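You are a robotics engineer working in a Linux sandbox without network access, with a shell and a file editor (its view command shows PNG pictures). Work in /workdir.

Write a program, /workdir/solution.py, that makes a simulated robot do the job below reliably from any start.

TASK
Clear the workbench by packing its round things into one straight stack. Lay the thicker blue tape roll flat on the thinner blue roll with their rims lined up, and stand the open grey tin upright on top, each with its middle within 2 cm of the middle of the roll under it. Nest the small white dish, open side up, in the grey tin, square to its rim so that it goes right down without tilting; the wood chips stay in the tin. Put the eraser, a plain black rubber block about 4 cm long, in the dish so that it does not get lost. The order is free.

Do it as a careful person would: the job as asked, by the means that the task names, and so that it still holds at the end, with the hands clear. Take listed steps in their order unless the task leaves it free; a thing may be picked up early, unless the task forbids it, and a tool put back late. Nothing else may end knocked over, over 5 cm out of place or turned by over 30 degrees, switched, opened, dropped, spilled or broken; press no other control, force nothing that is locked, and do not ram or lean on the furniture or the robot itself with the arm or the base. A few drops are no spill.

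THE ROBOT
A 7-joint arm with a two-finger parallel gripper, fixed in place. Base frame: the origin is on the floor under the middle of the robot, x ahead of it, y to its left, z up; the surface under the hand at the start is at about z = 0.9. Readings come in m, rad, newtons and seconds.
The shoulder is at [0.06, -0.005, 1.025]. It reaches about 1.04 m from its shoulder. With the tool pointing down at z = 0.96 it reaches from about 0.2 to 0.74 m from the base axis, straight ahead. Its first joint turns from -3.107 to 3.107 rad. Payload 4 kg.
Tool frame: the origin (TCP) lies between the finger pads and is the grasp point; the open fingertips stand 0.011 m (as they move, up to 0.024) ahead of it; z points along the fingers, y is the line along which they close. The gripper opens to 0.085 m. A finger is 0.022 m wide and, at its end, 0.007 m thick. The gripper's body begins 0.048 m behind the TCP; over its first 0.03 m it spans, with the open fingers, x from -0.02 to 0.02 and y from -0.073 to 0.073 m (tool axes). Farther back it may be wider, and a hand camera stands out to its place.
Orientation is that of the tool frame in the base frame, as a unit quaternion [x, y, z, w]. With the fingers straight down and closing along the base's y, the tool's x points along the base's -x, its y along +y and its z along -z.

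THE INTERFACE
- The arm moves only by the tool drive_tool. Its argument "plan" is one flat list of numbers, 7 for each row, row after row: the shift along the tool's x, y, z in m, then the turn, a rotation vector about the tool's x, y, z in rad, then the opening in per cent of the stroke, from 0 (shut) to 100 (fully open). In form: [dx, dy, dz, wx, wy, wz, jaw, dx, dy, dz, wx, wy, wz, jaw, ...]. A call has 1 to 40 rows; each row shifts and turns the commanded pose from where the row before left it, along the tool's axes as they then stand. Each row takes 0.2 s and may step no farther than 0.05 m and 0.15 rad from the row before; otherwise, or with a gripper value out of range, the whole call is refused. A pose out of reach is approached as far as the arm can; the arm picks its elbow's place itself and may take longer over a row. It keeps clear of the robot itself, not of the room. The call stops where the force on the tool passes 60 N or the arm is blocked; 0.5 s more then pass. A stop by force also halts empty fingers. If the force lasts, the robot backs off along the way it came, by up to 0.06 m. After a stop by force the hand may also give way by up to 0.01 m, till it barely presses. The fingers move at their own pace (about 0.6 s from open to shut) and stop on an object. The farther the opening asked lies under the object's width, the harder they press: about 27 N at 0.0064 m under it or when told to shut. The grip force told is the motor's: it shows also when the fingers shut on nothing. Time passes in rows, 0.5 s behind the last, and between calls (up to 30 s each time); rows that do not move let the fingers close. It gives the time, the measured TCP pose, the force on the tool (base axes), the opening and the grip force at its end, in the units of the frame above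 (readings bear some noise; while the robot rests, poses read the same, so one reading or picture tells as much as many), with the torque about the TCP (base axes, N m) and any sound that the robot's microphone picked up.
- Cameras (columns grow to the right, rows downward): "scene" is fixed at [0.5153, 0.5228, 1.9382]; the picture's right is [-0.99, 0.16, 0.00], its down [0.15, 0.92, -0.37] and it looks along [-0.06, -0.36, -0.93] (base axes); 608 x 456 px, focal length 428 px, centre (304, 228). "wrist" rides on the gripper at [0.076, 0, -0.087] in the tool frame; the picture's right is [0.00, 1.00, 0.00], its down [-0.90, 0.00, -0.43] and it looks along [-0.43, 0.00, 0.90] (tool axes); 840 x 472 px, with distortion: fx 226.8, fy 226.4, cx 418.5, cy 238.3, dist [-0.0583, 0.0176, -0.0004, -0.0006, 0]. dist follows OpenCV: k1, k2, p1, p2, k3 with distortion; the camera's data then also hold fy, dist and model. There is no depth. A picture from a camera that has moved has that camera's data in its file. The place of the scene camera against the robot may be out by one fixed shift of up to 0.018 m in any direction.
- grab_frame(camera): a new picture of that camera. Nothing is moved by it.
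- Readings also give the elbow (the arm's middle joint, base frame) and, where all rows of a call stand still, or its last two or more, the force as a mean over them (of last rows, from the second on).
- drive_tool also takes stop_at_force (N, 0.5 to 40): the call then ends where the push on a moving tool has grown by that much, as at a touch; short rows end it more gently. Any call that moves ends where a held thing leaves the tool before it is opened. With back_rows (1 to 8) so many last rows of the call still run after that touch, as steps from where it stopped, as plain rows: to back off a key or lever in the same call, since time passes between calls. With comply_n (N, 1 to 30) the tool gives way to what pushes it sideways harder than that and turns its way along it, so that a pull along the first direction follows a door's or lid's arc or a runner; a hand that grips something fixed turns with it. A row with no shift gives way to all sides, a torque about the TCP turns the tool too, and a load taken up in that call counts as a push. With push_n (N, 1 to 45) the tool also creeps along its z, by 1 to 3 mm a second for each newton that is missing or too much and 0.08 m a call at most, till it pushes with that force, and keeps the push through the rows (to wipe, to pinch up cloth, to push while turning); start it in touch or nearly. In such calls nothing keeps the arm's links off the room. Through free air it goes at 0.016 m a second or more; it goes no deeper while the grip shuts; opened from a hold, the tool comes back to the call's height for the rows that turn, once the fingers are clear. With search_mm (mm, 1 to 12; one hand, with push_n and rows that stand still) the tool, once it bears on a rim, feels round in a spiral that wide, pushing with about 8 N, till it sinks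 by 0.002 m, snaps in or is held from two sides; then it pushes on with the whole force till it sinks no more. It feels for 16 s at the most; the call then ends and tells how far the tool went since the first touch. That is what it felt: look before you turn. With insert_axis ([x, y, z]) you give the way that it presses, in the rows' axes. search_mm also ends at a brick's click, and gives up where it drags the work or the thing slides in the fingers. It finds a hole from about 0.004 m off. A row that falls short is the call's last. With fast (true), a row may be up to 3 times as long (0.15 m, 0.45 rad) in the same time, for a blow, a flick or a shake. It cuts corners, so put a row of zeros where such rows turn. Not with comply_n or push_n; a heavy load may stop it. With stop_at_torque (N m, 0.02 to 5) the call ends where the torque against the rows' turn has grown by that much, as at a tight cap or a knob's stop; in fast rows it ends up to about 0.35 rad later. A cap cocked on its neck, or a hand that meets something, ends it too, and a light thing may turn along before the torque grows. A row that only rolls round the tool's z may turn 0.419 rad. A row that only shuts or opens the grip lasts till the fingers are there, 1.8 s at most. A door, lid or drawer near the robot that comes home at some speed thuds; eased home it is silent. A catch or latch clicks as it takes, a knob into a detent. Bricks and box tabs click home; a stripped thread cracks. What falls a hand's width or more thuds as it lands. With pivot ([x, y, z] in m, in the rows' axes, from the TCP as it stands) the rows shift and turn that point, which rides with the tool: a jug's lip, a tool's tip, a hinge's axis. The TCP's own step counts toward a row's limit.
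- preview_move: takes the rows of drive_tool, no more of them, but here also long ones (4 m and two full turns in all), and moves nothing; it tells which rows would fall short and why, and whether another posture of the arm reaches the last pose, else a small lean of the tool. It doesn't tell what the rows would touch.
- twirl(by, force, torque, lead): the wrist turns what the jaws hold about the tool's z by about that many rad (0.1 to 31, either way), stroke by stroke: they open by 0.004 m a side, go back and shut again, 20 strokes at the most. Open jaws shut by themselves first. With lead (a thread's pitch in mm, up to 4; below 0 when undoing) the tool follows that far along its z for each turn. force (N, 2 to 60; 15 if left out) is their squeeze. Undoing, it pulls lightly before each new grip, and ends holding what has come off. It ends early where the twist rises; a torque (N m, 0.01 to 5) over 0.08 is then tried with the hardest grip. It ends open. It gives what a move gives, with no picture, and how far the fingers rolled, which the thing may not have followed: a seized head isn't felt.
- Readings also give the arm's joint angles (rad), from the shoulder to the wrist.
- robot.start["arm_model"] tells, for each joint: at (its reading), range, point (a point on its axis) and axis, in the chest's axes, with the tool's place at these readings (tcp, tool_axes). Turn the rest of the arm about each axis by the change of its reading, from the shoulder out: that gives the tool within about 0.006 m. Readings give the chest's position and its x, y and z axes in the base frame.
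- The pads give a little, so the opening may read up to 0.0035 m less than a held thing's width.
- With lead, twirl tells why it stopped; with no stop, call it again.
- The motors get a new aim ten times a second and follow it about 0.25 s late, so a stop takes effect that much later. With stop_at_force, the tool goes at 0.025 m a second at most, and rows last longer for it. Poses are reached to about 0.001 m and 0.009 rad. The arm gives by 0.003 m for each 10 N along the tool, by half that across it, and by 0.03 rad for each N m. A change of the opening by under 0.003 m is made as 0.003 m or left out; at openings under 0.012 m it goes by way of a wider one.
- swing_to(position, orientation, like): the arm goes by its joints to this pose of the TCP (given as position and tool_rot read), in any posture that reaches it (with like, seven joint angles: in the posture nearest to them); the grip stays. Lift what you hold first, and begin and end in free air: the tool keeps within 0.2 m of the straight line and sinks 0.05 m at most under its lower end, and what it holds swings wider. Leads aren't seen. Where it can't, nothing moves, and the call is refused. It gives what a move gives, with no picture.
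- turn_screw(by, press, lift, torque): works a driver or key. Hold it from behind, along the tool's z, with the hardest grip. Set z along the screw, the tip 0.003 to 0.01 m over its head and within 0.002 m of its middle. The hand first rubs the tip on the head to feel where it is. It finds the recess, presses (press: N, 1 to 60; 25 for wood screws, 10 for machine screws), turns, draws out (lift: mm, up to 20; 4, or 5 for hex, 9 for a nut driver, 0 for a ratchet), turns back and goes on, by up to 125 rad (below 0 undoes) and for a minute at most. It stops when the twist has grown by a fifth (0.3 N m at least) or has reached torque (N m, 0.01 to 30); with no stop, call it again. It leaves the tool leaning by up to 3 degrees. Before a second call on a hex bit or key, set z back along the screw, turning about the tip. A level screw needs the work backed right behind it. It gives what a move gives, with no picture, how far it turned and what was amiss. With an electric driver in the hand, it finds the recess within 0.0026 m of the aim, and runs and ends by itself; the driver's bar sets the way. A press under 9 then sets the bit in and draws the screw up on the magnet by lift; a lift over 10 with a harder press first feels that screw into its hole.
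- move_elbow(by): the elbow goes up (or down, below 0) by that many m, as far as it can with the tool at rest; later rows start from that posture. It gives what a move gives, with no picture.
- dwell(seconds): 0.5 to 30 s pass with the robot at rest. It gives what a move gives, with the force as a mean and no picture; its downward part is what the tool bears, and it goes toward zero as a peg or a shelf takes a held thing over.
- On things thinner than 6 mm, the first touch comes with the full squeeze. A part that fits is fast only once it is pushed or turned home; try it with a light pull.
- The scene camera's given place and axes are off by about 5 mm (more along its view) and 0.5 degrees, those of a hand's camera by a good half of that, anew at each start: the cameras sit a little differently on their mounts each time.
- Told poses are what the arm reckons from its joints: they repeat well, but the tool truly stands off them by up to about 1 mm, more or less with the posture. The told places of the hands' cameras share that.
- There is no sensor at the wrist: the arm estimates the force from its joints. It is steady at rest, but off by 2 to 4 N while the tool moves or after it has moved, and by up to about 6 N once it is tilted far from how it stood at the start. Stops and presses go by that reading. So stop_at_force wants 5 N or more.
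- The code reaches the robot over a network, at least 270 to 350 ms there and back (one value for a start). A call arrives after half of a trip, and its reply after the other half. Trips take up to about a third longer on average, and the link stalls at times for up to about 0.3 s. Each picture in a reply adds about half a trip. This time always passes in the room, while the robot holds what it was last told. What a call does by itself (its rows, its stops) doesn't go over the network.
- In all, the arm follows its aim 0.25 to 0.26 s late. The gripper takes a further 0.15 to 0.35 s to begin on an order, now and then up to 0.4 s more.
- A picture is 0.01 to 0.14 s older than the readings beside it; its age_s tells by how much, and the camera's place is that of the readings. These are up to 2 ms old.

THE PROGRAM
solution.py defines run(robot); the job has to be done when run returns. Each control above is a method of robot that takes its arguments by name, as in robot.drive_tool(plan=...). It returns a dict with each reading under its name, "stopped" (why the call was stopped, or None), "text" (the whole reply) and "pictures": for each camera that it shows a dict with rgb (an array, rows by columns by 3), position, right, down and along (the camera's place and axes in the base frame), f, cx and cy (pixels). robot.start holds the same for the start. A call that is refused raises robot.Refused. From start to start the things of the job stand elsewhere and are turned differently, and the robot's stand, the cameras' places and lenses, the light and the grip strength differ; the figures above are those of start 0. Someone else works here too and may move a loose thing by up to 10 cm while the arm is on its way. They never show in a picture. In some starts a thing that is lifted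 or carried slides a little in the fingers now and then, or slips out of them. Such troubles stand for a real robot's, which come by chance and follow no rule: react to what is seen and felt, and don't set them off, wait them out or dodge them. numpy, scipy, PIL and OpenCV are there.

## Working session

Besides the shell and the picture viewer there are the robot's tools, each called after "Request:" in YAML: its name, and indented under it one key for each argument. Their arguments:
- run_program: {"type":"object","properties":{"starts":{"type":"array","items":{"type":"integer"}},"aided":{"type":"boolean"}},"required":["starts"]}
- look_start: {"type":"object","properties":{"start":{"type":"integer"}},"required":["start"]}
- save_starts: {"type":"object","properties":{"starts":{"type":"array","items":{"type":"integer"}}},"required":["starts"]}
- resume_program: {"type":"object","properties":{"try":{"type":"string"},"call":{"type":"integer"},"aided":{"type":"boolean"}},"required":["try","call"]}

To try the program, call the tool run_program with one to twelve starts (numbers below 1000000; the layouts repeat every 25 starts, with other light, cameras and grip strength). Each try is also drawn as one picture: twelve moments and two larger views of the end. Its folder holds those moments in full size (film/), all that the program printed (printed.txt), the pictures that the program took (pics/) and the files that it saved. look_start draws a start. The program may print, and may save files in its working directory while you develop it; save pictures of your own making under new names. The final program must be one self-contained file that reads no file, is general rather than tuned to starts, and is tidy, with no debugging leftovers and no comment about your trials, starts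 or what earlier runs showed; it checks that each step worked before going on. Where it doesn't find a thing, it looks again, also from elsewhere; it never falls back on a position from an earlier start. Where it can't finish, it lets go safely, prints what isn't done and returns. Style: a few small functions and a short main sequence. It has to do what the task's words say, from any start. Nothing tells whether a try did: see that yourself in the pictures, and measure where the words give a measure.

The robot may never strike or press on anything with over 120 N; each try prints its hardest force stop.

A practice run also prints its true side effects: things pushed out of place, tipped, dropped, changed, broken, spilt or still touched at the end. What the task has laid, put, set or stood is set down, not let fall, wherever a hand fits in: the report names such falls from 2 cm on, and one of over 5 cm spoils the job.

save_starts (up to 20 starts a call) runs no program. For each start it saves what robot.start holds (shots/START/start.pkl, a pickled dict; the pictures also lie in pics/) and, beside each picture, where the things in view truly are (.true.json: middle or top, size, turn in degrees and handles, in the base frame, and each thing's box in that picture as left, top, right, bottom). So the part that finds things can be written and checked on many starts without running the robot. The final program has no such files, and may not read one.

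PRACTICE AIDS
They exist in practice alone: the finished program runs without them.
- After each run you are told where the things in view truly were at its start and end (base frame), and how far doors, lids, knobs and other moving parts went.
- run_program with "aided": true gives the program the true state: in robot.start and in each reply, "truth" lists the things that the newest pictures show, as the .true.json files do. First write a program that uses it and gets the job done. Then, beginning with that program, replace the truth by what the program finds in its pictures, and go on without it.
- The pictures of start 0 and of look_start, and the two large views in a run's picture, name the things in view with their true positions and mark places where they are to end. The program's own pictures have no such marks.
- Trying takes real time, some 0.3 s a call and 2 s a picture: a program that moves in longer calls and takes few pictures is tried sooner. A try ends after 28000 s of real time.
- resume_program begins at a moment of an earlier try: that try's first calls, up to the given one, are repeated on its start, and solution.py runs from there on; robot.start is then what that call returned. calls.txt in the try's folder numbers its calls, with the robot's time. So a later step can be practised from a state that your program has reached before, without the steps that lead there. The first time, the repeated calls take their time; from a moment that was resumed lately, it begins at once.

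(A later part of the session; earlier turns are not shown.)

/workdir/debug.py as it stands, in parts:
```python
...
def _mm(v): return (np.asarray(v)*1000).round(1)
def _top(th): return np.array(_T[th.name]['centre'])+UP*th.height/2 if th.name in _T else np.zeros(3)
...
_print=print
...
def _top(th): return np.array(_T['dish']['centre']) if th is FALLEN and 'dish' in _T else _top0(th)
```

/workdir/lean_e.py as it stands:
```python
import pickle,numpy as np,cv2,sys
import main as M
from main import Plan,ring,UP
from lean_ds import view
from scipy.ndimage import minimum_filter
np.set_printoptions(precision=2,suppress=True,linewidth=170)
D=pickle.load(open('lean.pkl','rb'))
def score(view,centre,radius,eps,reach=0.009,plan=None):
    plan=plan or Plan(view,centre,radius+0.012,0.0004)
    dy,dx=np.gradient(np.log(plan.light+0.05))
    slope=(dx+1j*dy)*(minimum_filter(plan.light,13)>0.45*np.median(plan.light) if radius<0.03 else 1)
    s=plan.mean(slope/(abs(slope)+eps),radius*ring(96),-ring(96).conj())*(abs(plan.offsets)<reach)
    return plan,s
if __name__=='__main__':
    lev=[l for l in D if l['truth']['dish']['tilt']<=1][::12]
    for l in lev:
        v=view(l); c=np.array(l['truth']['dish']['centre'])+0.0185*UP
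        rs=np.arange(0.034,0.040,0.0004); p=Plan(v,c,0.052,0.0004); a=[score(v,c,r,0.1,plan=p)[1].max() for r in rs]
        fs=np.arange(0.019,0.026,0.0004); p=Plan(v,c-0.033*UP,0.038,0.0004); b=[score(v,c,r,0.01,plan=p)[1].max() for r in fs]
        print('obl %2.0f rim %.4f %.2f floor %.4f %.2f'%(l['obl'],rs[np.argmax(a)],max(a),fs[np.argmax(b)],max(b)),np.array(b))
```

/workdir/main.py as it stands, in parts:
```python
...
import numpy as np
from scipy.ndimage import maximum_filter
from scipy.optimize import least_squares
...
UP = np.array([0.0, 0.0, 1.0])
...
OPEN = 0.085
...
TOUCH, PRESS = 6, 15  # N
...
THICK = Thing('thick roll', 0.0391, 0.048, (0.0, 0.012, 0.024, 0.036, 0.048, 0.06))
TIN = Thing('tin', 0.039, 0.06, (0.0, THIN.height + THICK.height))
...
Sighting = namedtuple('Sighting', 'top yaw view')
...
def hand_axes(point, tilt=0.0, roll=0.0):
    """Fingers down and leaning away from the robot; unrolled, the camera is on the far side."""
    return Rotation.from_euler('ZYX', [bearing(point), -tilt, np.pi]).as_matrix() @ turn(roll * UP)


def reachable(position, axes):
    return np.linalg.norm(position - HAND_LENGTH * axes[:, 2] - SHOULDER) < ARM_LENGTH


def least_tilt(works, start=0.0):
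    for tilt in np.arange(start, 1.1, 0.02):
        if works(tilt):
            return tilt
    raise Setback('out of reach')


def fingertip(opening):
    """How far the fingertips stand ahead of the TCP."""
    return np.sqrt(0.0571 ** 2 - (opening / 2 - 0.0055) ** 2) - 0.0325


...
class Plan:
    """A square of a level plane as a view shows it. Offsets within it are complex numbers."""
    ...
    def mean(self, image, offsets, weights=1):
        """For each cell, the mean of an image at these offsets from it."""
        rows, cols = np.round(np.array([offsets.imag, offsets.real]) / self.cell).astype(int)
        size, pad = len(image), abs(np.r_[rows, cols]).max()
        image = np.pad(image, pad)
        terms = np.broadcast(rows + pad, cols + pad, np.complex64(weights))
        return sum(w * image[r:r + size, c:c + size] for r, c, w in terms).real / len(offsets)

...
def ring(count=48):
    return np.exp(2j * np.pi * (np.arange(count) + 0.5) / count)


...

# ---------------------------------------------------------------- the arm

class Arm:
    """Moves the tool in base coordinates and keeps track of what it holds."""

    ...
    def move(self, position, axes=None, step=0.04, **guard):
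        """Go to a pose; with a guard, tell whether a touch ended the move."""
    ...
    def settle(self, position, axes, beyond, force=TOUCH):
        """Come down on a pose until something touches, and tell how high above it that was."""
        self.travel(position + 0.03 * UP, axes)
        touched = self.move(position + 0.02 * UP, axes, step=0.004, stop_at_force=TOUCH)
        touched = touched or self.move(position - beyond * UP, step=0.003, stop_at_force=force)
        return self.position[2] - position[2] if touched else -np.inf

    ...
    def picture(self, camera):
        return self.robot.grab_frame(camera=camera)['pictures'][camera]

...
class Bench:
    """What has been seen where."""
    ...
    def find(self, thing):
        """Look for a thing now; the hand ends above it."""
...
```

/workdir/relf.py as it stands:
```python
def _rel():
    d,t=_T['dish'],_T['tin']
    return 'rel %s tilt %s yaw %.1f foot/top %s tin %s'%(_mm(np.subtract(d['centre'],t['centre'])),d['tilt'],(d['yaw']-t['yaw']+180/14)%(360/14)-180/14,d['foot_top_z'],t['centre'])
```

```bash
cd /workdir && cat debug.py relf.py exp9.py; cat lean_g.py; cat press2.py
```

```text
# ======================= practice logging only =======================
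import json as _json, time as _time
np.set_printoptions(precision=4,suppress=True,linewidth=200)
_N={'thick roll':'blue masking tape roll','thin roll':'masking tape','tin':'scrap tin','dish':'white oil dish','eraser':'black eraser'}
_T={}; _S={'arm':None,'n':0,'t':0}
def _log(*a):
    with open('log.txt','a') as f: print('%5.1f'%_S['t'],*a,file=f)
def _mm(v): return (np.asarray(v)*1000).round(1)
def _top(th): return np.array(_T[th.name]['centre'])+UP*th.height/2 if th.name in _T else np.zeros(3)
def _note(r):
    a=_S['arm']; _S['t']=r.get('time_s',_S['t'])
    for t in r.get('truth',[]):
        for k,n in _N.items():
            if t['name']==n:
                held=a.load.thing.name if a and a.load else None
                if k in _T and k!=held and (held,k) not in (('dish','eraser'),('tin','eraser'),('tin','dish')) and np.linalg.norm(np.subtract(t['centre'],_T[k]['centre']))>0.006:
                    _log('MOVED',k,_T[k]['centre'],t['centre'],'tilt',t['tilt'],'tcp before %.3f after %.3f'%(np.linalg.norm(_T[k]['centre']-a.position),np.linalg.norm(np.subtract(_T[k]['centre'],r.get('position',a.position)))))
                _T[k]=t
class _Robot:
    def __init__(s,r): s.r=r; s.start=r.start; s.Refused=r.Refused; _note(r.start)
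    def drive_tool(s,**k):
        r=s.r.drive_tool(**k); _S['n']+=1; _note(r)
        _log('  mv',_S['n'],'G' if 'stop_at_force' in k else ' ',np.array(r['position']),'F',r['contact_force'],'w',r['gripper_width'],'g',r['grasp_force'],'held',_S['arm'].load and _S['arm'].load.thing.name.split()[0],'j',np.round(r['joint angles'],1),(r['stopped'] or '')[:60],[(q,r[q]) for q in r if q not in s.start and q[:6] not in('joints','mean f','stoppe')] or '')
        return r
    def swing_to(s,**k):
        r=s.r.swing_to(**k); _S['n']+=1; _note(r); _log('swing',np.round(r['joint angles'],1),r['stopped']); return r
    def grab_frame(s,**k):
        r=s.r.grab_frame(**k); _S['n']+=1; _note(r); a=_S['arm']
        with open('pics.jsonl','a') as f: f.write(_json.dumps(dict(n=_S['n'],cam=k['camera'],p=a.position.tolist(),R=a.axes.tolist(),w=a.width,shift=a.camera_shift.tolist(),want=_S.get('want'),held=a.load and a.load.thing.name,truth=_T))+'\n')
        return r
def _state(*names):
    return ' | '.join('%s %s t%s'%(k,_T[k]['centre'],_T[k]['tilt']) for k in names if k in _T)
_init=Arm.__init__
def _i(s,r): _init(s,r); _S['arm']=s
Arm.__init__=_i
_find=Bench.find
def _f(s,th):
    _S['want']=th.name; n=_S['n']; r=_find(s,th)
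    ex=''
    if th is ERASER and 'eraser' in _T: ex='yaw err %.1f'%((np.degrees(r.yaw)-_T['eraser']['yaw']+90)%180-90)
    if th in(TIN,DISH):
        l,b=inside(r); ex='chips %.2f dark %.2f'%(np.mean((b<np.median(b)-0.1)&(l>0.45*np.median(l))),np.mean(l<0.45*np.median(l)))
    _log('FOUND',th.name,r.top,'err',_mm(r.top-_top(th)),ex,'calls',_S['n']-n); return r
Bench.find=_f
_fit=fit_rim
def fit_rim(view,th,top):
    r=_fit(view,th,top)
    _log('   fit',th.name,'moved',_mm(r[0]-top),'err',_mm(r[0]-_top(th)),'share %.2f'%r[1])
    return r
_cal=calibrate
def calibrate(a,b): _cal(a,b); _log('CALIB',_mm(a.camera_shift))
_pick=pick
def pick(a,th,s,d):
    _log('PICK',th.name); _pick(a,th,s,d); _log('PICKED tool tilt %.0f'%np.degrees(np.arccos(min(1,-a.axes[2,2]))),'w',a.width,_state(th.name))
_st=Arm.settle
def _s(a,*p,**k):
    r=_st(a,*p,**k); _log('SETTLE %.1f'%(r*1000),a.load.thing.name if a.load else '-',*(['PRESS',_state('dish','tin')] if 'force' in k else [])); return r
Arm.settle=_s
_lg=let_go
def let_go(a):
    k=a.load.thing.name; _log('INHAND slide',_mm(np.array(_T[k]['centre'])-UP*a.load.thing.height/2-a.position-a.axes@a.load.foot),_state(k)); _lg(a); _log('LOOSE',_state(k))
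_print=print
def print(*a,**k):
    _print(*a,**k)
    if 'file' not in k: _log('SAY',*a)
_run=run
def run(robot):
    t=_time.process_time()
    try: _run(_Robot(robot))
    finally:
        _log('END cpu %.0f'%(_time.process_time()-t),_state(*_N))
        if len(_T)==5:
            c={k:np.array(v['centre']) for k,v in _T.items()}
            _log('RESULT',*['%s %s t%s'%(a,_mm(c[a]-c[b]),_T[a]['tilt']) for a,b in (('thick roll','thin roll'),('tin','thick roll'),('dish','tin'),('eraser','dish'))])
_top0=_top
def _top(th): return np.array(_T['dish']['centre']) if th is FALLEN and 'dish' in _T else _top0(th)

def _rel():
    d,t=_T['dish'],_T['tin']
    return 'rel %s tilt %s yaw %.1f foot/top %s tin %s'%(_mm(np.subtract(d['centre'],t['centre'])),d['tilt'],(d['yaw']-t['yaw']+180/14)%(360/14)-180/14,d['foot_top_z'],t['centre'])
def _run(robot):
    arm = Arm(robot); bench=Bench(arm)
    arm.picture('wrist'); _print('start',_rel())
    for veer in (-0.75,0.75):
        top=_top(TIN)+[0.001,0.0,0]
        def pose(tilt):
            axes = turn(veer * UP) @ hand_axes(top, tilt)
            return top + axes @ [FINGER_WIDTH / 2, 0.0, -fingertip(arm.opening)], axes
        arm.opening = 0.067
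        tilt = least_tilt(lambda t: reachable(pose(t)[0] + 0.03 * UP, pose(t)[1]), 0.1)
        p,ax=pose(tilt); _print('tilt',tilt,'y axis',ax[:,1])
        arm.travel(p+0.03*UP,ax); arm.move(p+0.011*UP,step=0.004)
        for h in (9,7,5,3,1,-1,-3):
            plan=arm.rows(p+h*0.001*UP,ax,0.003)
            r=robot.drive_tool(plan=plan); arm.position=p+h*0.001*UP
            arm.picture('wrist')
            _print(h,'off',_mm(np.array(r['position'])-p),'F',r['contact_force'],'w',r['gripper_width'],_rel())
            if r['contact_force'][2]>15: break
        arm.opening=r['gripper_width']; arm.move(arm.position+0.02*UP,step=0.005); arm.opening=OPEN; arm.look_at(top)
        _print('after',_rel())
import pickle,numpy as np,sys
from lean_e import *
def peak(plan,s):
    return plan.grid[s>=s.max()-0.03].mean(0), s.max()
R0=np.load('lean.npy'); R=[]
for l,r0 in zip(D,R0):
    v=view(l); T=l['truth']; c=np.array(T['tin']['centre'])+0.03*UP
    sg=M.measure(v,M.TIN,c+[0.001,-0.001,0])
    if sg is None: print('none',l['file']); continue
    fl,b=peak(*score(v,sg.top-0.033*UP,0.0235,0.01))
    rel=np.subtract(T['dish']['centre'],T['tin']['centre'])*1000
    off=(fl-sg.top)[:2]*1000
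    R.append([T['dish']['tilt'],l['obl'],*rel,*off,c[2],b,*r0[5:7]])
    if c[2]<1 and abs(np.hypot(*r0[5:7])/0.53-T['dish']['tilt'])>1.8: print(l['file'],T['dish']['tilt'],'obl %.0f'%l['obl'],rel,r0[5:9],off)
R=np.array(R); m=np.hypot(R[:,5],R[:,6]); m0=np.hypot(R[:,9],R[:,10]); k=R[:,7]<1
print('bench obl',np.percentile(R[k,1],[50,80,90,100]))
for t in np.unique(R[k,0]):
    q=k&(R[:,0]==t); print(' ',int(t),q.sum(),np.percentile(m[q],[0,10,50,90,100]),np.percentile(m0[q],[0,10,50,90,100]),'score',R[q,8].min().round(2))
import glob,re,sys,numpy as np
num=r'(-?[\d.]+)'
for d in sys.argv[1:]:
    try: L=open(d+'/log.txt').read().split('\n')
    except: continue
    out=[]; prev=None; tin=None
    for i,l in enumerate(L):
        if 'LOOSE dish' in l: prev=int(re.search(r'\] t(\d+)',l).group(1)); out.append('| %d'%prev); tin=None
        if 'PRESS' in l:
            k=i-1
            while ' mv ' not in L[k]: k-=1
            w=float(re.search(r' w ([\d.]+)',L[k]).group(1))
            t=int(re.search(r'\] t(\d+)',l).group(1))
            c=np.array(eval(re.search(r'tin (\[.*?\])',l).group(1)))
            out.append('>%d(w%.0f%s)'%(t,w*1000,'' if tin is None else ' s%.0f'%(1000*np.linalg.norm(c-tin)))); tin=c
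        if 'RESULT' in l:
            m=re.search(r'dish (\[.*?\]) t(\d+)',l); out.append('= %s'%m.group(2))
    print(d[5:].replace('_start',':'),' '.join(out))
```

```bash
cd /workdir && python3 press2.py runs/04* runs/05* | grep '|' | tail -90; sed -n 1,60p lean_e.py
```

```text
042:512 | 5 >5(w68) >3(w65 s1) = 3
042:590 | 1 >0(w65) >0(w58 s1) = 0
042:642 | 1 >1(w67) >1(w68 s7) = 1
042:694 | 6 >5(w68) >4(w67 s3) = 3
042:746 | 2 >2(w76) >2(w63 s0) = 2
042:798 | 2 >2(w64) >1(w64 s1) = 2
048:1082 | 2 >6(w68) >3(w64 s1) = 3
048:1163 | 3 >3(w68) >2(w65 s0) = 2
048:1272 | 1 >0(w69) >0(w69 s1) = 0
048:590 | 1 >1(w64) >1(w58 s4) = 1
049:1082 | 6 >6(w68) >6(w68 s2) = 7
050:1082 | 0 = 0
050:1163 | 0 = 0
050:590 | 0 = 0
050:824 | 0 = 0
051:1082 | 0 | 1 >1(w64) >1(w71 s11) = 1
051:1163 | 0 | 2 >2(w68) >2(w68 s0) = 2
051:590 | 0 | 2 >2(w66) >2(w63 s2) = 2
051:824 | 0 | 3 >1(w67) >1(w68 s1) = 1
052:1082 | 9 >11(w64) >13(w64 s1) = 15
052:772 | 1 >1(w67) >1(w67 s1) = 1
053:1163 | 5 >4(w65) >3(w65 s0) >3(w68 s20) >2(w64 s0) >2(w66 s157) >2(w64 s0) = 2
053:226 | 1 >1(w63) >1(w67 s4) >1(w70 s148) >1(w75 s1) = 1
053:252 | 1 >1(w61) >1(w61 s1) >1(w66 s91) >1(w68 s1) = 1
053:278 | 2 >2(w76) >0(w77 s1) >1(w76 s67) >0(w69 s2) = 1
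053:304 | 3 >3(w68) >3(w69 s4) >2(w68 s90) >2(w63 s1) = 2
053:330 | 3 >2(w62) >1(w68 s2) >7(w70 s52) >7(w68 s0) = 6
053:590 | 10 >6(w64) >5(w64 s1) >5(w58 s29) >5(w58 s2) = 5
053:824 | 1 >1(w67) >1(w64 s1) = 78
import pickle,numpy as np,cv2,sys
import main as M
from main import Plan,ring,UP
from lean_ds import view
from scipy.ndimage import minimum_filter
np.set_printoptions(precision=2,suppress=True,linewidth=170)
D=pickle.load(open('lean.pkl','rb'))
def score(view,centre,radius,eps,reach=0.009,plan=None):
    plan=plan or Plan(view,centre,radius+0.012,0.0004)
    dy,dx=np.gradient(np.log(plan.light+0.05))
    slope=(dx+1j*dy)*(minimum_filter(plan.light,13)>0.45*np.median(plan.light) if radius<0.03 else 1)
    s=plan.mean(slope/(abs(slope)+eps),radius*ring(96),-ring(96).conj())*(abs(plan.offsets)<reach)
    return plan,s
if __name__=='__main__':
    lev=[l for l in D if l['truth']['dish']['tilt']<=1][::12]
    for l in lev:
        v=view(l); c=np.array(l['truth']['dish']['centre'])+0.0185*UP
        rs=np.arange(0.034,0.040,0.0004); p=Plan(v,c,0.052,0.0004); a=[score(v,c,r,0.1,plan=p)[1].max() for r in rs]
        fs=np.arange(0.019,0.026,0.0004); p=Plan(v,c-0.033*UP,0.038,0.0004); b=[score(v,c,r,0.01,plan=p)[1].max() for r in fs]
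        print('obl %2.0f rim %.4f %.2f floor %.4f %.2f'%(l['obl'],rs[np.argmax(a)],max(a),fs[np.argmax(b)],max(b)),np.array(b))
```

```bash
cd /workdir && ls runs | tail -30; for d in runs/053_start590 runs/053_start330 runs/028_start137 runs/042_start694; do echo == $d; grep -n "LOOSE dish\|PRESS\|SAY" $d/log.txt | cut -c1-200; grep -B3 "LOOSE dish" $d/log.txt | cut -c1-120; done
```

```text
054_start2000
054_start2027
054_start2054
054_start2081
054_start2108
054_start2135
054_start2162
054_start2189
054_start2216
054_start2243
054_start2270
054_start2297
055_start3001
055_start3028
055_start3055
055_start3082
055_start3109
055_start3136
055_start3163
055_start3190
055_start3217
055_start3244
055_start3271
055_start3298
056_start3001
057_start3001
058_start3001
059_start3001
060_start2054
061_start3001
== runs/053_start590
111:159.9 LOOSE dish [0.517, 0.018, 0.941] t10
119:171.4 SETTLE 0.0 - PRESS dish [0.516, 0.015, 0.94] t6 | tin [0.515, 0.013, 0.93] t0
128:185.6 SETTLE 0.4 - PRESS dish [0.515, 0.014, 0.94] t5 | tin [0.515, 0.012, 0.93] t0
147:207.3 SAY before drop dish [0.556, 0.036, 1.031] t5 | tin [0.556, 0.035, 1.021] t0 | eraser [0.556, 0.039, 1.023] t5
152:208.8 SAY after drop dish [0.546, 0.019, 0.94] t5 | tin [0.545, 0.017, 0.93] t0 | eraser [0.546, 0.019, 0.931] t5
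153:208.8 SAY Setback: staged drop
170:231.9 SETTLE 1.8 - PRESS dish [0.545, 0.017, 0.94] t5 | tin [0.544, 0.015, 0.93] t0
179:246.4 SETTLE 1.4 - PRESS dish [0.546, 0.015, 0.94] t5 | tin [0.546, 0.014, 0.93] t0
210:282.0 SAY Done.
158.2 MOVED eraser [0.518, 0.021, 0.949] [0.517, 0.021, 0.933] tilt 10 tcp before 0.028 after 0.028
158.2   mv 86   [0.5167 0.0146 0.9765] F [-0.2, -0.6, 0.9] w 0.0851 g 0.1 held None j [ 0.6  0.5  0.8  1.6 -0.4  1.2  0.
159.9   mv 87   [0.516  0.0146 1.012 ] F [0.6, -1.0, -0.7] w 0.0851 g 0.0 held None j [ 0.6  0.5  0.8  1.5 -0.3  1.3  0.
159.9 LOOSE dish [0.517, 0.018, 0.941] t10
== runs/053_start330
109:158.9 LOOSE dish [0.673, -0.026, 0.945] t3
117:170.2 SETTLE 4.5 - PRESS dish [0.673, -0.025, 0.945] t2 | tin [0.672, -0.025, 0.93] t0
126:184.2 SETTLE 2.5 - PRESS dish [0.672, -0.023, 0.945] t1 | tin [0.672, -0.023, 0.93] t0
145:205.9 SAY before drop dish [0.701, -0.004, 1.038] t1 | tin [0.7, -0.004, 1.022] t0 | eraser [0.7, -0.005, 1.029] t1
150:207.3 SAY after drop dish [0.704, 0.022, 0.943] t11 | tin [0.701, 0.02, 0.93] t0 | eraser [0.707, 0.026, 0.935] t11
151:207.3 SAY Setback: staged drop
168:231.2 SETTLE 1.4 - PRESS dish [0.703, 0.021, 0.942] t7 | tin [0.701, 0.02, 0.93] t0
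178:247.8 SETTLE -0.4 - PRESS dish [0.702, 0.021, 0.941] t7 | tin [0.701, 0.02, 0.93] t0
209:283.1 SAY Done.
157.1 MOVED eraser [0.67, -0.027, 0.948] [0.671, -0.027, 0.937] tilt 3 tcp before 0.028 after 0.028
157.1   mv 83   [ 0.6717 -0.0266  0.976 ] F [-1.4, -1.6, 0.5] w 0.0853 g 0.1 held None j [ 0.2  0.8  0.6  0.9 -0.4  1.5 
158.9   mv 84   [ 0.6716 -0.0263  1.0105] F [-1.4, -1.5, -0.9] w 0.0853 g 0.1 held None j [ 0.2  0.8  0.6  0.8 -0.4  1.6
158.9 LOOSE dish [0.673, -0.026, 0.945] t3
== runs/028_start137
108:158.1 LOOSE dish [0.736, -0.027, 0.942] t7
116:170.3 SETTLE 0.6 - PRESS dish [0.736, -0.028, 0.941] t4 | tin [0.736, -0.029, 0.93] t0
125:184.9 SETTLE -0.1 - PRESS dish [0.734, -0.031, 0.94] t3 | tin [0.734, -0.032, 0.93] t0
159:223.7 SAY Done.
156.5 MOVED eraser [0.736, -0.028, 0.949] [0.736, -0.027, 0.933] tilt 7 tcp before 0.028 after 0.028
156.5   mv 80   [ 0.7363 -0.0286  0.9773] F [0.5, 0.5, 0.1] w 0.0848 j [ 0.2  0.9  0.6  0.8 -0.5  1.4  0.2]  
158.1   mv 81   [ 0.7361 -0.0289  1.012 ] F [0.2, 1.7, -1.8] w 0.0848 j [ 0.2  0.9  0.6  0.7 -0.5  1.5  0.2]  
158.1 LOOSE dish [0.736, -0.027, 0.942] t7
== runs/042_start694
114:175.4 LOOSE dish [0.747, -0.009, 0.942] t6
122:187.7 SETTLE -2.4 - PRESS dish [0.748, -0.007, 0.942] t5 | tin [0.748, -0.006, 0.93] t0
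132:204.9 SETTLE -0.8 - PRESS dish [0.749, -0.004, 0.941] t4 | tin [0.748, -0.003, 0.93] t0
178:263.3 SAY Done.
173.8 MOVED eraser [0.747, -0.013, 0.952] [0.746, -0.011, 0.934] tilt 6 tcp before 0.026 after 0.026
173.8   mv 91   [ 0.747  -0.0087  0.9777] F [0.1, -0.8, -0.4] w 0.0851 j [ 0.2  0.9  0.6  0.8 -0.5  1.3  0.2]  
175.4   mv 92   [ 0.7475 -0.009   1.0129] F [-0.4, 1.4, -0.8] w 0.0851 j [ 0.2  0.9  0.6  0.7 -0.5  1.4  0.2]  
175.4 LOOSE dish [0.747, -0.009, 0.942] t6
```

```bash
cd /workdir && cp main.py main6.py && python3 - <<'EOF'
s=open('main6.py').read()
s=s.replace("from scipy.ndimage import maximum_filter","from scipy.ndimage import maximum_filter, minimum_filter")
s=s.replace('''

# ---------------------------------------------------------------- the arm
''','''

def dish_lean(tin):
    """Where the floor of the dish lies from the middle of the tin: towards the side that stands high."""
    plan = Plan(tin.view, tin.top - 0.033 * UP, 0.0355, 0.0004)
    dy, dx = np.gradient(np.log(plan.light + 0.05))
    off_eraser = minimum_filter(plan.light, 13) > 0.45 * np.median(plan.light)
    slope = (dx + 1j * dy) * off_eraser
    score = plan.mean(slope / (abs(slope) + 0.01), 0.0235 * ring(96), -ring(96).conj())
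    score *= abs(plan.offsets) < 0.009
    return plan.grid[score >= score.max() - 0.03].mean(0) - plan.centre


# ---------------------------------------------------------------- the arm
''')
open('main6.py','w').write(s)
EOF
cat > exp10.py <<'EOF'
def press_one(arm, point):
    def pose(tilt):
        axes = hand_axes(point, tilt)
        return point + axes @ [0.005, 0.0, -fingertip(0.0)], axes
    arm.opening = 0.0
    tilt = least_tilt(lambda t: reachable(pose(t)[0] + 0.03 * UP, pose(t)[1]))
    h=arm.settle(*pose(tilt), beyond=0.0, force=PRESS)
    arm.picture('wrist')
    _print('   pressed tilt %.2f h %.1f'%(tilt,1000*h),_mm(arm.position-pose(tilt)[0]),_rel())
    arm.move(arm.position + 0.02 * UP, step=0.005)
    arm.opening = OPEN
def _run(robot):
    arm = Arm(robot); bench=Bench(arm)
    arm.picture('wrist'); _print('start',_rel())
    arm.camera_shift=np.array(SHIFT)
    arm.opening=arm.width; arm.move(arm.position+0.02*UP,step=0.005); arm.opening=OPEN
    bench.seen[THICK]=Sighting(np.array([0.,0,0]),0,None)
    bench.seen[TIN]=Sighting(_top(TIN),0,None)
    for h in np.arange(0.004,-0.0061,-0.0015):
        tin=bench.find(TIN); lean=dish_lean(tin); size=np.linalg.norm(lean)
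        _print('h %.1f lean'%(h*1000),_mm(lean),'%.1f'%(size*1000),_rel())
        if size<0.0010: break
        press_one(arm,tin.top+0.036*lean/size+h*UP)
    tin=bench.find(TIN); lean=dish_lean(tin)
    _print('end',_mm(lean),_rel())
EOF
(cat main6.py debug.py relf.py; echo "SHIFT=[0,0,0]"; cat exp10.py) > solution.py; sed -n 80,100p runs/055_start3001/calls.txt | cut -c1-150; sed -n 84,92p runs/053_start590/calls.txt | cut -c1-150;  sed -n 112,122p runs/053_start330/calls.txt | cut -c1-150
```

```text
80 155.6 s drive_tool
81 158.3 s drive_tool
82 159.8 s drive_tool
83 161.5 s drive_tool
84 162.8 s drive_tool
85 164.0 s drive_tool
86 164.4 s grab_frame
87 166.7 s drive_tool
88 169.8 s drive_tool
89 172.9 s drive_tool
90 174.6 s drive_tool
91 176.0 s drive_tool
92 178.1 s drive_tool
93 178.4 s grab_frame
94 180.7 s drive_tool
95 183.8 s drive_tool
96 187.2 s drive_tool
97 189.6 s drive_tool
98 191.1 s drive_tool
99 193.2 s drive_tool
100 193.6 s grab_frame
84 154.2 s drive_tool
85 156.8 s drive_tool
86 158.2 s drive_tool
87 159.9 s drive_tool
88 161.2 s drive_tool
89 162.6 s drive_tool
90 162.9 s grab_frame
91 165.3 s drive_tool
92 168.3 s drive_tool
112 207.5 s grab_frame
113 209.3 s drive_tool
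114 211.3 s drive_tool
115 213.2 s swing_to
116 215.4 s drive_tool
117 215.7 s grab_frame
118 217.0 s drive_tool
119 217.3 s grab_frame
120 219.8 s drive_tool
121 220.1 s grab_frame
122 222.5 s drive_tool
```

Request:
resume_program:
  try: "055_start3001"
  call: 86
  aided: true

```text
start 3001: the program crashed; ended at 166 s after 3 calls; force stops 0; side effects: none; picture: runs/062_start3001/film.png
truly, at the start (base frame, m): blue masking tape roll middle [0.48, 0.37, 0.971], turned -45.0 degrees; masking tape middle [0.76, 0.092, 0.912], turned 121.0 degrees; scrap tin middle [0.574, -0.048, 0.93], turned 3.0 degrees; white oil dish middle [0.605, 0.205, 0.918], turned 21.0 degrees; black eraser middle [0.303, 0.592, 0.914], turned -39.0 degrees; fret spacing card middle [0.425, 0.211, 0.902], turned -107.0 degrees; wood chip middle [0.573, -0.03, 0.908], turned 11.0 degrees; wood chip middle [0.574, -0.048, 0.908], turned 7.0 degrees; wood chip middle [0.575, -0.066, 0.908], turned 3.0 degrees; mahogany offcut middle [0.228, 0.282, 0.933], turned -90.0 degrees; blue pencil middle [0.381, 0.32, 0.906], turned -117.0 degrees; outer handscrew handle middle [0.553, 0.333, 0.926], turned to -0.0 degrees (shut 0.0, open 360.0); wooden handscrew clamp middle [0.438, 0.387, 0.925], turned -108.0 degrees; inner handscrew handle middle [0.38, 0.39, 0.927], turned to -0.0 degrees (shut 0.0, open 360.0); handscrew jaw middle [0.49, 0.386, 0.925], turned to -0.0 degrees (shut -12.0, open 38.0); blue bar clamp middle [0.46, -0.049, 0.734], turned -45.0 degrees
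truly, at the end (base frame, m): blue masking tape roll middle [0.764, 0.093, 0.949], turned -78.0 degrees; masking tape middle [0.76, 0.092, 0.912], turned 121.0 degrees; scrap tin middle [0.574, -0.048, 0.93], turned 3.0 degrees; white oil dish middle [0.574, -0.05, 0.945], turned -4.0 degrees; black eraser middle [0.572, -0.052, 0.937], turned 175.0 degrees; fret spacing card middle [0.425, 0.211, 0.902], turned -107.0 degrees; blue bar clamp middle [0.46, -0.049, 0.734], turned -45.0 degrees; outer handscrew handle middle [0.553, 0.333, 0.926], turned to -0.0 degrees (shut 0.0, open 360.0); blue pencil middle [0.381, 0.32, 0.906], turned -117.0 degrees; mahogany offcut middle [0.228, 0.282, 0.933], turned -90.0 degrees; wooden handscrew clamp middle [0.438, 0.387, 0.925], turned -108.0 degrees; handscrew jaw middle [0.49, 0.386, 0.925], turned to -0.0 degrees (shut -12.0, open 38.0)
truly, parts that move: outer handscrew handle turns from 0 (shut) to 360 (open) degrees: -0 at the start, -0 to -0 on the way, -0 at the end; inner handscrew handle turns from 0 (shut) to 360 (open) degrees: -0 at the start, -0 to -0 on the way, -0 at the end; handscrew jaw turns from -12 (shut) to 38 (open) degrees: -0 at the start, -0 to -0 on the way, -0 at the end
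start rel [ 0. -2. 15.] tilt 6 yaw -7.0 foot/top [0.922, 0.968] tin [0.574, -0.048, 0.93]
Traceback (most recent call last):
  File "solution.py", line 395, in drive
    reply = self.robot.drive_tool(plan=plan, **guard)
  File "solution.py", line 745, in drive_tool
    r=s.r.drive_tool(**k); _S['n']+=1; _note(r)
Refused: 100.11764705882351 is not a number from 0 to 100

The above exception was the direct cause of the following exception:

Traceback (most recent call last):
  File "solution.py", line 792, in run
    try: _run(_Robot(robot))
         ~~~~^^^^^^^^^^^^^^^
  File "solution.py", line 820, in _run
    arm.opening=arm.width; arm.move(arm.position+0.02*UP,step=0.005); arm.opening=OPEN
                           ~~~~~~~~^^^^^^^^^^^^^^^^^^^^^^^^^^^^^^^^^
  File "solution.py", line 407, in move
    stopped = self.drive(self.rows(position, axes, step), guard)
  File "solution.py", line 397, in drive
    raise Setback(str(refusal)) from refusal
<run_path>.Setback: 100.11764705882351 is not a number from 0 to 100
```

```bash
cd /workdir && sed -i 's/arm.opening=arm.width; arm.move/arm.opening=min(arm.width,OPEN); arm.move/' exp10.py && (cat main6.py debug.py relf.py; echo "SHIFT=[0,0,0]"; cat exp10.py) > solution.py
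```

```text
(no output)
```

Request:
resume_program:
  try: "055_start3001"
  call: 86
  aided: true

```text
start 3001: the program ran to its end; ended at 236 s after 47 calls; force stops 0; side effects: none; picture: runs/063_start3001/film.png
truly, at the start (base frame, m): blue masking tape roll middle [0.48, 0.37, 0.971], turned -45.0 degrees; masking tape middle [0.76, 0.092, 0.912], turned 121.0 degrees; scrap tin middle [0.574, -0.048, 0.93], turned 3.0 degrees; white oil dish middle [0.605, 0.205, 0.918], turned 21.0 degrees; black eraser middle [0.303, 0.592, 0.914], turned -39.0 degrees; fret spacing card middle [0.425, 0.211, 0.902], turned -107.0 degrees; wood chip middle [0.573, -0.03, 0.908], turned 11.0 degrees; wood chip middle [0.574, -0.048, 0.908], turned 7.0 degrees; wood chip middle [0.575, -0.066, 0.908], turned 3.0 degrees; mahogany offcut middle [0.228, 0.282, 0.933], turned -90.0 degrees; blue pencil middle [0.381, 0.32, 0.906], turned -117.0 degrees; outer handscrew handle middle [0.553, 0.333, 0.926], turned to -0.0 degrees (shut 0.0, open 360.0); wooden handscrew clamp middle [0.438, 0.387, 0.925], turned -108.0 degrees; inner handscrew handle middle [0.38, 0.39, 0.927], turned to -0.0 degrees (shut 0.0, open 360.0); handscrew jaw middle [0.49, 0.386, 0.925], turned to -0.0 degrees (shut -12.0, open 38.0); blue bar clamp middle [0.46, -0.049, 0.734], turned -45.0 degrees
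truly, at the end (base frame, m): blue masking tape roll middle [0.764, 0.093, 0.949], turned -78.0 degrees; masking tape middle [0.76, 0.092, 0.912], turned 121.0 degrees; scrap tin middle [0.574, -0.049, 0.93], turned 2.0 degrees; white oil dish middle [0.574, -0.049, 0.942], turned 2.0 degrees; black eraser middle [0.572, -0.049, 0.934], turned -179.0 degrees; fret spacing card middle [0.425, 0.211, 0.902], turned -107.0 degrees; blue bar clamp middle [0.46, -0.049, 0.734], turned -45.0 degrees; outer handscrew handle middle [0.553, 0.333, 0.926], turned to -0.0 degrees (shut 0.0, open 360.0); blue pencil middle [0.381, 0.32, 0.906], turned -117.0 degrees; mahogany offcut middle [0.228, 0.282, 0.933], turned -90.0 degrees; wooden handscrew clamp middle [0.438, 0.387, 0.925], turned -108.0 degrees; handscrew jaw middle [0.49, 0.386, 0.925], turned to -0.0 degrees (shut -12.0, open 38.0)
truly, parts that move: outer handscrew handle turns from 0 (shut) to 360 (open) degrees: -0 at the start, -0 to -0 on the way, -0 at the end; inner handscrew handle turns from 0 (shut) to 360 (open) degrees: -0 at the start, -0 to -0 on the way, -0 at the end; handscrew jaw turns from -12 (shut) to 38 (open) degrees: -0 at the start, -0 to -0 on the way, -0 at the end
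start rel [ 0. -2. 15.] tilt 6 yaw -7.0 foot/top [0.922, 0.968] tin [0.574, -0.048, 0.93]
h 4.0 lean [ 0.8 -3.1 -0. ] 3.2 rel [ 0. -2. 15.] tilt 6 yaw -7.0 foot/top [0.922, 0.968] tin [0.574, -0.048, 0.93]
   pressed tilt 0.00 h -inf [0. 0. 0.] rel [ 0. -2. 15.] tilt 6 yaw -7.0 foot/top [0.922, 0.968] tin [0.574, -0.048, 0.93]
h 2.5 lean [ 0.5 -3.  -0. ] 3.0 rel [ 0. -2. 15.] tilt 6 yaw -7.0 foot/top [0.923, 0.968] tin [0.574, -0.048, 0.93]
   pressed tilt 0.00 h -inf [0. 0. 0.] rel [ 0. -2. 15.] tilt 5 yaw -7.0 foot/top [0.923, 0.967] tin [0.574, -0.048, 0.93]
h 1.0 lean [ 0.5 -2.5 -0. ] 2.5 rel [ 0. -2. 15.] tilt 5 yaw -7.0 foot/top [0.923, 0.967] tin [0.574, -0.048, 0.93]
   pressed tilt 0.00 h -inf [ 0.1 -0.2  3.7] rel [ 0. -2. 15.] tilt 4 yaw -6.0 foot/top [0.923, 0.966] tin [0.574, -0.048, 0.93]
h -0.5 lean [ 0.4 -2.1  0. ] 2.2 rel [ 0. -1. 15.] tilt 4 yaw -6.0 foot/top [0.924, 0.966] tin [0.574, -0.048, 0.93]
   pressed tilt 0.00 h -inf [0. 0. 0.] rel [-3.  2. 14.] tilt 7 yaw -3.0 foot/top [0.92, 0.969] tin [0.574, -0.049, 0.93]
h -2.0 lean [-2.6  1.8  0. ] 3.2 rel [-3.  2. 14.] tilt 7 yaw -3.0 foot/top [0.92, 0.968] tin [0.574, -0.049, 0.93]
   pressed tilt 0.00 h -inf [0. 0. 0.] rel [ 0.  0. 12.] tilt 1 yaw 0.0 foot/top [0.923, 0.961] tin [0.574, -0.049, 0.93]
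h -3.5 lean [ 0.5 -0.2 -0. ] 0.5 rel [ 0.  0. 12.] tilt 1 yaw 0.0 foot/top [0.923, 0.961] tin [0.574, -0.049, 0.93]
end [ 0.5 -0.1 -0. ] rel [ 0.  0. 12.] tilt 1 yaw 0.0 foot/top [0.923, 0.961] tin [0.574, -0.049, 0.93]
```

Request:
resume_program:
  try: "053_start590"
  call: 90
  aided: true

```text
start 590: the program ran to its end; ended at 260 s after 61 calls; force stops 0; side effects: none; picture: runs/064_start590/film.png
truly, at the start (base frame, m): blue masking tape roll middle [0.445, 0.405, 0.971], turned -45.0 degrees; masking tape middle [0.682, 0.098, 0.912], turned 50.0 degrees; scrap tin middle [0.517, 0.015, 0.93], turned -174.0 degrees; white oil dish middle [0.458, 0.124, 0.918], turned -143.0 degrees; black eraser middle [0.268, 0.627, 0.914], turned -39.0 degrees; inner handscrew handle middle [0.345, 0.425, 0.927], turned to -0.0 degrees (shut 0.0, open 360.0); blue pencil middle [0.346, 0.356, 0.906], turned -117.0 degrees; wooden handscrew clamp middle [0.402, 0.422, 0.925], turned -108.0 degrees; mahogany offcut middle [0.193, 0.317, 0.933], turned -90.0 degrees; fret spacing card middle [0.389, 0.246, 0.902], turned -107.0 degrees; handscrew jaw middle [0.455, 0.421, 0.925], turned to -0.0 degrees (shut -12.0, open 38.0); outer handscrew handle middle [0.518, 0.369, 0.926], turned to -0.0 degrees (shut 0.0, open 360.0); spiral notepad middle [0.301, 0.464, 0.905], turned -111.0 degrees; loose ebony fretboard middle [0.233, 0.518, 0.912], turned -132.0 degrees; green bench mat middle [0.212, 0.519, 0.901], turned -45.0 degrees; small glue bottle middle [0.211, 0.555, 0.911], turned -133.0 degrees
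truly, at the end (base frame, m): blue masking tape roll middle [0.681, 0.098, 0.949], turned -80.0 degrees; masking tape middle [0.682, 0.098, 0.912], turned 50.0 degrees; scrap tin middle [0.517, 0.015, 0.93], turned -174.0 degrees; white oil dish middle [0.517, 0.016, 0.94], turned -149.0 degrees; black eraser middle [0.517, 0.018, 0.931], turned -160.0 degrees; fret spacing card middle [0.389, 0.246, 0.902], turned -107.0 degrees; outer handscrew handle middle [0.518, 0.369, 0.926], turned to -0.0 degrees (shut 0.0, open 360.0); blue pencil middle [0.346, 0.356, 0.906], turned -117.0 degrees; mahogany offcut middle [0.193, 0.317, 0.933], turned -90.0 degrees; wooden handscrew clamp middle [0.402, 0.422, 0.925], turned -108.0 degrees; handscrew jaw middle [0.455, 0.421, 0.925], turned to -0.0 degrees (shut -12.0, open 38.0); inner handscrew handle middle [0.345, 0.425, 0.927], turned to 0.0 degrees (shut 0.0, open 360.0)
truly, parts that move: inner handscrew handle turns from 0 (shut) to 360 (open) degrees: -0 at the start, -0 to -0 on the way, 0 at the end; handscrew jaw turns from -12 (shut) to 38 (open) degrees: -0 at the start, -0 to -0 on the way, -0 at the end; outer handscrew handle turns from 0 (shut) to 360 (open) degrees: -0 at the start, -0 to -0 on the way, -0 at the end
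start rel [ 0.  3. 11.] tilt 10 yaw -0.7 foot/top [0.914, 0.968] tin [0.517, 0.015, 0.93]
h 4.0 lean [0.7 4.3 0. ] 4.4 rel [ 0.  3. 11.] tilt 10 yaw -0.7 foot/top [0.914, 0.968] tin [0.517, 0.015, 0.93]
   pressed tilt 0.00 h -inf [0. 0. 0.] rel [ 0.  3. 11.] tilt 10 yaw -0.7 foot/top [0.914, 0.968] tin [0.517, 0.015, 0.93]
h 2.5 lean [0.5 4.1 0. ] 4.1 rel [ 0.  3. 11.] tilt 10 yaw -0.7 foot/top [0.914, 0.968] tin [0.517, 0.015, 0.93]
   pressed tilt 0.00 h -inf [0. 0. 0.] rel [ 0.  2. 10.] tilt 7 yaw -0.7 foot/top [0.916, 0.965] tin [0.517, 0.015, 0.93]
h 1.0 lean [0.5 3.1 0. ] 3.1 rel [ 0.  2. 10.] tilt 7 yaw -0.7 foot/top [0.916, 0.965] tin [0.517, 0.015, 0.93]
   pressed tilt 0.00 h -inf [0. 0. 0.] rel [ 0.  2. 10.] tilt 5 yaw -0.7 foot/top [0.917, 0.963] tin [0.517, 0.015, 0.93]
h -0.5 lean [0.3 2.3 0. ] 2.3 rel [ 0.  2. 10.] tilt 5 yaw -0.7 foot/top [0.917, 0.963] tin [0.517, 0.015, 0.93]
   pressed tilt 0.00 h -inf [0. 0. 0.] rel [ 0.  2. 10.] tilt 4 yaw -0.7 foot/top [0.917, 0.962] tin [0.517, 0.015, 0.93]
h -2.0 lean [0.1 1.7 0. ] 1.7 rel [ 0.  1. 10.] tilt 4 yaw -0.7 foot/top [0.918, 0.962] tin [0.517, 0.015, 0.93]
   pressed tilt 0.00 h -inf [0. 0. 0.] rel [ 0.  1. 10.] tilt 4 yaw -0.7 foot/top [0.918, 0.962] tin [0.517, 0.015, 0.93]
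h -3.5 lean [0.3 1.9 0. ] 1.9 rel [ 0.  1. 10.] tilt 4 yaw -0.7 foot/top [0.918, 0.962] tin [0.517, 0.015, 0.93]
   pressed tilt 0.00 h -inf [ 0.7 -0.   3.2] rel [ 0.  1. 10.] tilt 4 yaw -0.7 foot/top [0.918, 0.961] tin [0.517, 0.015, 0.93]
h -5.0 lean [0.3 1.7 0. ] 1.7 rel [ 0.  1. 10.] tilt 4 yaw -0.7 foot/top [0.918, 0.961] tin [0.517, 0.015, 0.93]
   pressed tilt 0.00 h -inf [ 0.5 -0.1  4.7] rel [ 0.  1. 10.] tilt 4 yaw -0.7 foot/top [0.918, 0.961] tin [0.517, 0.015, 0.93]
end [0.1 1.5 0. ] rel [ 0.  1. 10.] tilt 4 yaw -0.7 foot/top [0.918, 0.961] tin [0.517, 0.015, 0.93]
```

```bash
cd /workdir && cat > exp11.py <<'EOF'
def press_one(arm, point):
    def pose(tilt):
        axes = hand_axes(point, tilt)
        return point + axes @ [0.005, 0.0, -fingertip(0.0)], axes
    arm.opening = 0.0
    tilt = least_tilt(lambda t: reachable(pose(t)[0] + 0.03 * UP, pose(t)[1]))
    h=arm.settle(*pose(tilt), beyond=0.012, force=PRESS)
    _print('   pressed tilt %.2f h %.1f'%(tilt,1000*h),_mm(arm.position-pose(tilt)[0]))
    arm.move(arm.position + 0.02 * UP, step=0.005)
    arm.opening = OPEN
def _run(robot):
    arm = Arm(robot); bench=Bench(arm)
    arm.picture('wrist'); _print('start',_rel())
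    arm.opening=min(arm.width,OPEN); arm.move(arm.position+0.02*UP,step=0.005); arm.opening=OPEN
    bench.seen[THICK]=Sighting(np.array([0.,0,0]),0,None)
    bench.seen[TIN]=Sighting(_top(TIN),0,None)
    for k in range(7):
        tin=bench.find(TIN); lean=dish_lean(tin); size=np.linalg.norm(lean)
        _print('lean',_mm(lean),'%.1f'%(size*1000),_rel())
        if k and size<0.0010: return
        press_one(arm,tin.top+0.036*lean/size)
    tin=bench.find(TIN); lean=dish_lean(tin)
    _print('end',_mm(lean),_rel())
EOF
cat main6.py debug.py relf.py exp11.py > solution.py
for s in 054_start2000 054_start2027 054_start2108 055_start3028 055_start3082 055_start3244 055_start3271; do echo $s $(grep -n grab_frame runs/$s/calls.txt | cut -d: -f2 | cut -d' ' -f1 | tr '\n' ' '); done;  echo $(grep grab_frame runs/055_start3001/calls.txt | cut -d' ' -f1 | tr '\n' ' ')
```

```text
054_start2000 1 3 5 7 9 11 13 15 17 18 20 22 24 32 40 41 43 45 46 48 49 51 60 69 71 79 87 94 101 103 111 119
054_start2027 1 3 5 7 9 11 13 15 17 18 20 22 24 32 40 41 43 44 46 47 49 58 67 69 77 85 92 99 101 109 117
054_start2108 1 3 5 7 9 11 13 15 17 18 20 22 24 32 40 41 43 45 47 48 50 51 53 62 71 73 81 89 96 103 105 113 121
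055_start3028 1 3 5 7 9 11 13 15 17 18 20 22 24 32 40 41 43 44 46 47 49 58 67 69 77 85 92 99 101 109 117
055_start3082 1 3 5 7 9 11 13 15 17 19 20 22 24 26 34 42 43 45 47 49 50 52 53 55 64 73 75 83 91 98 106 108 116 124
055_start3244 1 3 5 7 9 11 13 15 17 18 20 22 24 32 40 41 43 44 46 47 49 58 67 69 77 85 92 99 101 109 117
055_start3271 1 3 5 7 9 11 13 15 17 18 20 22 24 32 40 41 43 45 47 48 50 51 53 62 71 73 81 89 96 103 105 113 121
1 3 5 7 9 11 13 15 17 18 20 22 24 32 40 41 43 44 46 47 49 59 68 70 78 86 93 100 102 110 118
```

Request:
resume_program:
  try: "054_start2000"
  call: 87
  aided: true

```text
start 2000: the program ran to its end; ended at 250 s after 54 calls; force stops 0; side effects: none; picture: runs/065_start2000/film.png
truly, at the start (base frame, m): blue masking tape roll middle [0.48, 0.37, 0.971], turned -45.0 degrees; masking tape middle [0.699, 0.198, 0.912], turned 42.0 degrees; scrap tin middle [0.664, -0.084, 0.93], turned -63.0 degrees; white oil dish middle [0.62, 0.041, 0.918], turned 40.0 degrees; black eraser middle [0.303, 0.592, 0.914], turned -39.0 degrees; fret spacing card middle [0.425, 0.211, 0.902], turned -107.0 degrees; mahogany offcut middle [0.228, 0.282, 0.933], turned -90.0 degrees; blue pencil middle [0.381, 0.32, 0.906], turned -117.0 degrees; wooden handscrew clamp middle [0.438, 0.387, 0.925], turned -108.0 degrees; inner handscrew handle middle [0.38, 0.39, 0.927], turned to -0.0 degrees (shut 0.0, open 360.0); outer handscrew handle middle [0.553, 0.333, 0.926], turned to -0.0 degrees (shut 0.0, open 360.0); wood chip middle [0.648, -0.092, 0.908], turned -63.0 degrees; handscrew jaw middle [0.49, 0.386, 0.925], turned to -0.0 degrees (shut -12.0, open 38.0); wood chip middle [0.664, -0.084, 0.908], turned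 -59.0 degrees
truly, at the end (base frame, m): blue masking tape roll middle [0.702, 0.199, 0.949], turned -67.0 degrees; masking tape middle [0.699, 0.198, 0.912], turned 42.0 degrees; scrap tin middle [0.664, -0.085, 0.93], turned -63.0 degrees; white oil dish middle [0.664, -0.086, 0.946], turned 30.0 degrees; black eraser middle [0.663, -0.085, 0.937], turned 176.0 degrees; fret spacing card middle [0.425, 0.211, 0.902], turned -107.0 degrees; outer handscrew handle middle [0.553, 0.333, 0.926], turned to -0.0 degrees (shut 0.0, open 360.0)
truly, parts that move: inner handscrew handle turns from 0 (shut) to 360 (open) degrees: -0 at the start, -0 to -0 on the way, 0 at the end; outer handscrew handle turns from 0 (shut) to 360 (open) degrees: -0 at the start, -0 to -0 on the way, -0 at the end; handscrew jaw turns from -12 (shut) to 38 (open) degrees: -0 at the start, -0 to -0 on the way, -0 at the end; blue bar clamp jaw slides from 0 (shut) to 420 (open) mm: 0 at the start, 0 to 0 on the way, 0 at the end; blue bar clamp handle turns from 0 (shut) to 360 (open) degrees: -0 at the start, -0 to -0 on the way, -0 at the end; grey bar clamp handle turns from 0 (shut) to 360 (open) degrees: 0 at the start, 0 to 0 on the way, 0 at the end; grey bar clamp jaw slides from 0 (shut) to 420 (open) mm: 0 at the start, 0 to 0 on the way, 0 at the end
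start rel [-1.  1. 16.] tilt 2 yaw -11.9 foot/top [0.926, 0.966] tin [0.664, -0.085, 0.93]
lean [ 0.3  0.9 -0. ] 0.9 rel [-1.  1. 16.] tilt 2 yaw -11.9 foot/top [0.926, 0.966] tin [0.664, -0.085, 0.93]
   pressed tilt 0.00 h 1.0 [1.  0.1 1. ]
lean [ 0.1 -1.6 -0. ] 1.6 rel [-1. -2. 16.] tilt 3 yaw -12.9 foot/top [0.924, 0.967] tin [0.664, -0.084, 0.93]
   pressed tilt 0.00 h 1.3 [0.7 0.3 1.3]
lean [0.5 1.8 0. ] 1.8 rel [-1.  2. 16.] tilt 4 yaw -12.9 foot/top [0.925, 0.967] tin [0.664, -0.085, 0.93]
   pressed tilt 0.00 h 0.5 [ 0.1 -0.9  0.5]
lean [ 0.2 -2.2 -0. ] 2.3 rel [-1. -2. 16.] tilt 4 yaw -12.9 foot/top [0.924, 0.968] tin [0.664, -0.084, 0.93]
   pressed tilt 0.00 h 0.9 [0.3 0.6 0.9]
lean [ 0.1  2.  -0. ] 2.0 rel [-1.  1. 16.] tilt 4 yaw -12.9 foot/top [0.925, 0.967] tin [0.664, -0.084, 0.93]
   pressed tilt 0.00 h 0.5 [-0.8 -0.2  0.5]
lean [ 0.5 -2.6 -0. ] 2.6 rel [ 0. -3. 16.] tilt 5 yaw -11.9 foot/top [0.923, 0.969] tin [0.664, -0.084, 0.93]
   pressed tilt 0.00 h 0.6 [0.5 0.4 0.6]
lean [-0.1  2.2  0. ] 2.2 rel [-1.  2. 16.] tilt 5 yaw -10.9 foot/top [0.924, 0.967] tin [0.664, -0.085, 0.93]
   pressed tilt 0.00 h 0.8 [-0.4 -0.5  0.8]
end [ 0.5 -2.  -0. ] rel [ 0. -1. 16.] tilt 4 yaw -9.9 foot/top [0.924, 0.967] tin [0.664, -0.085, 0.93]
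```

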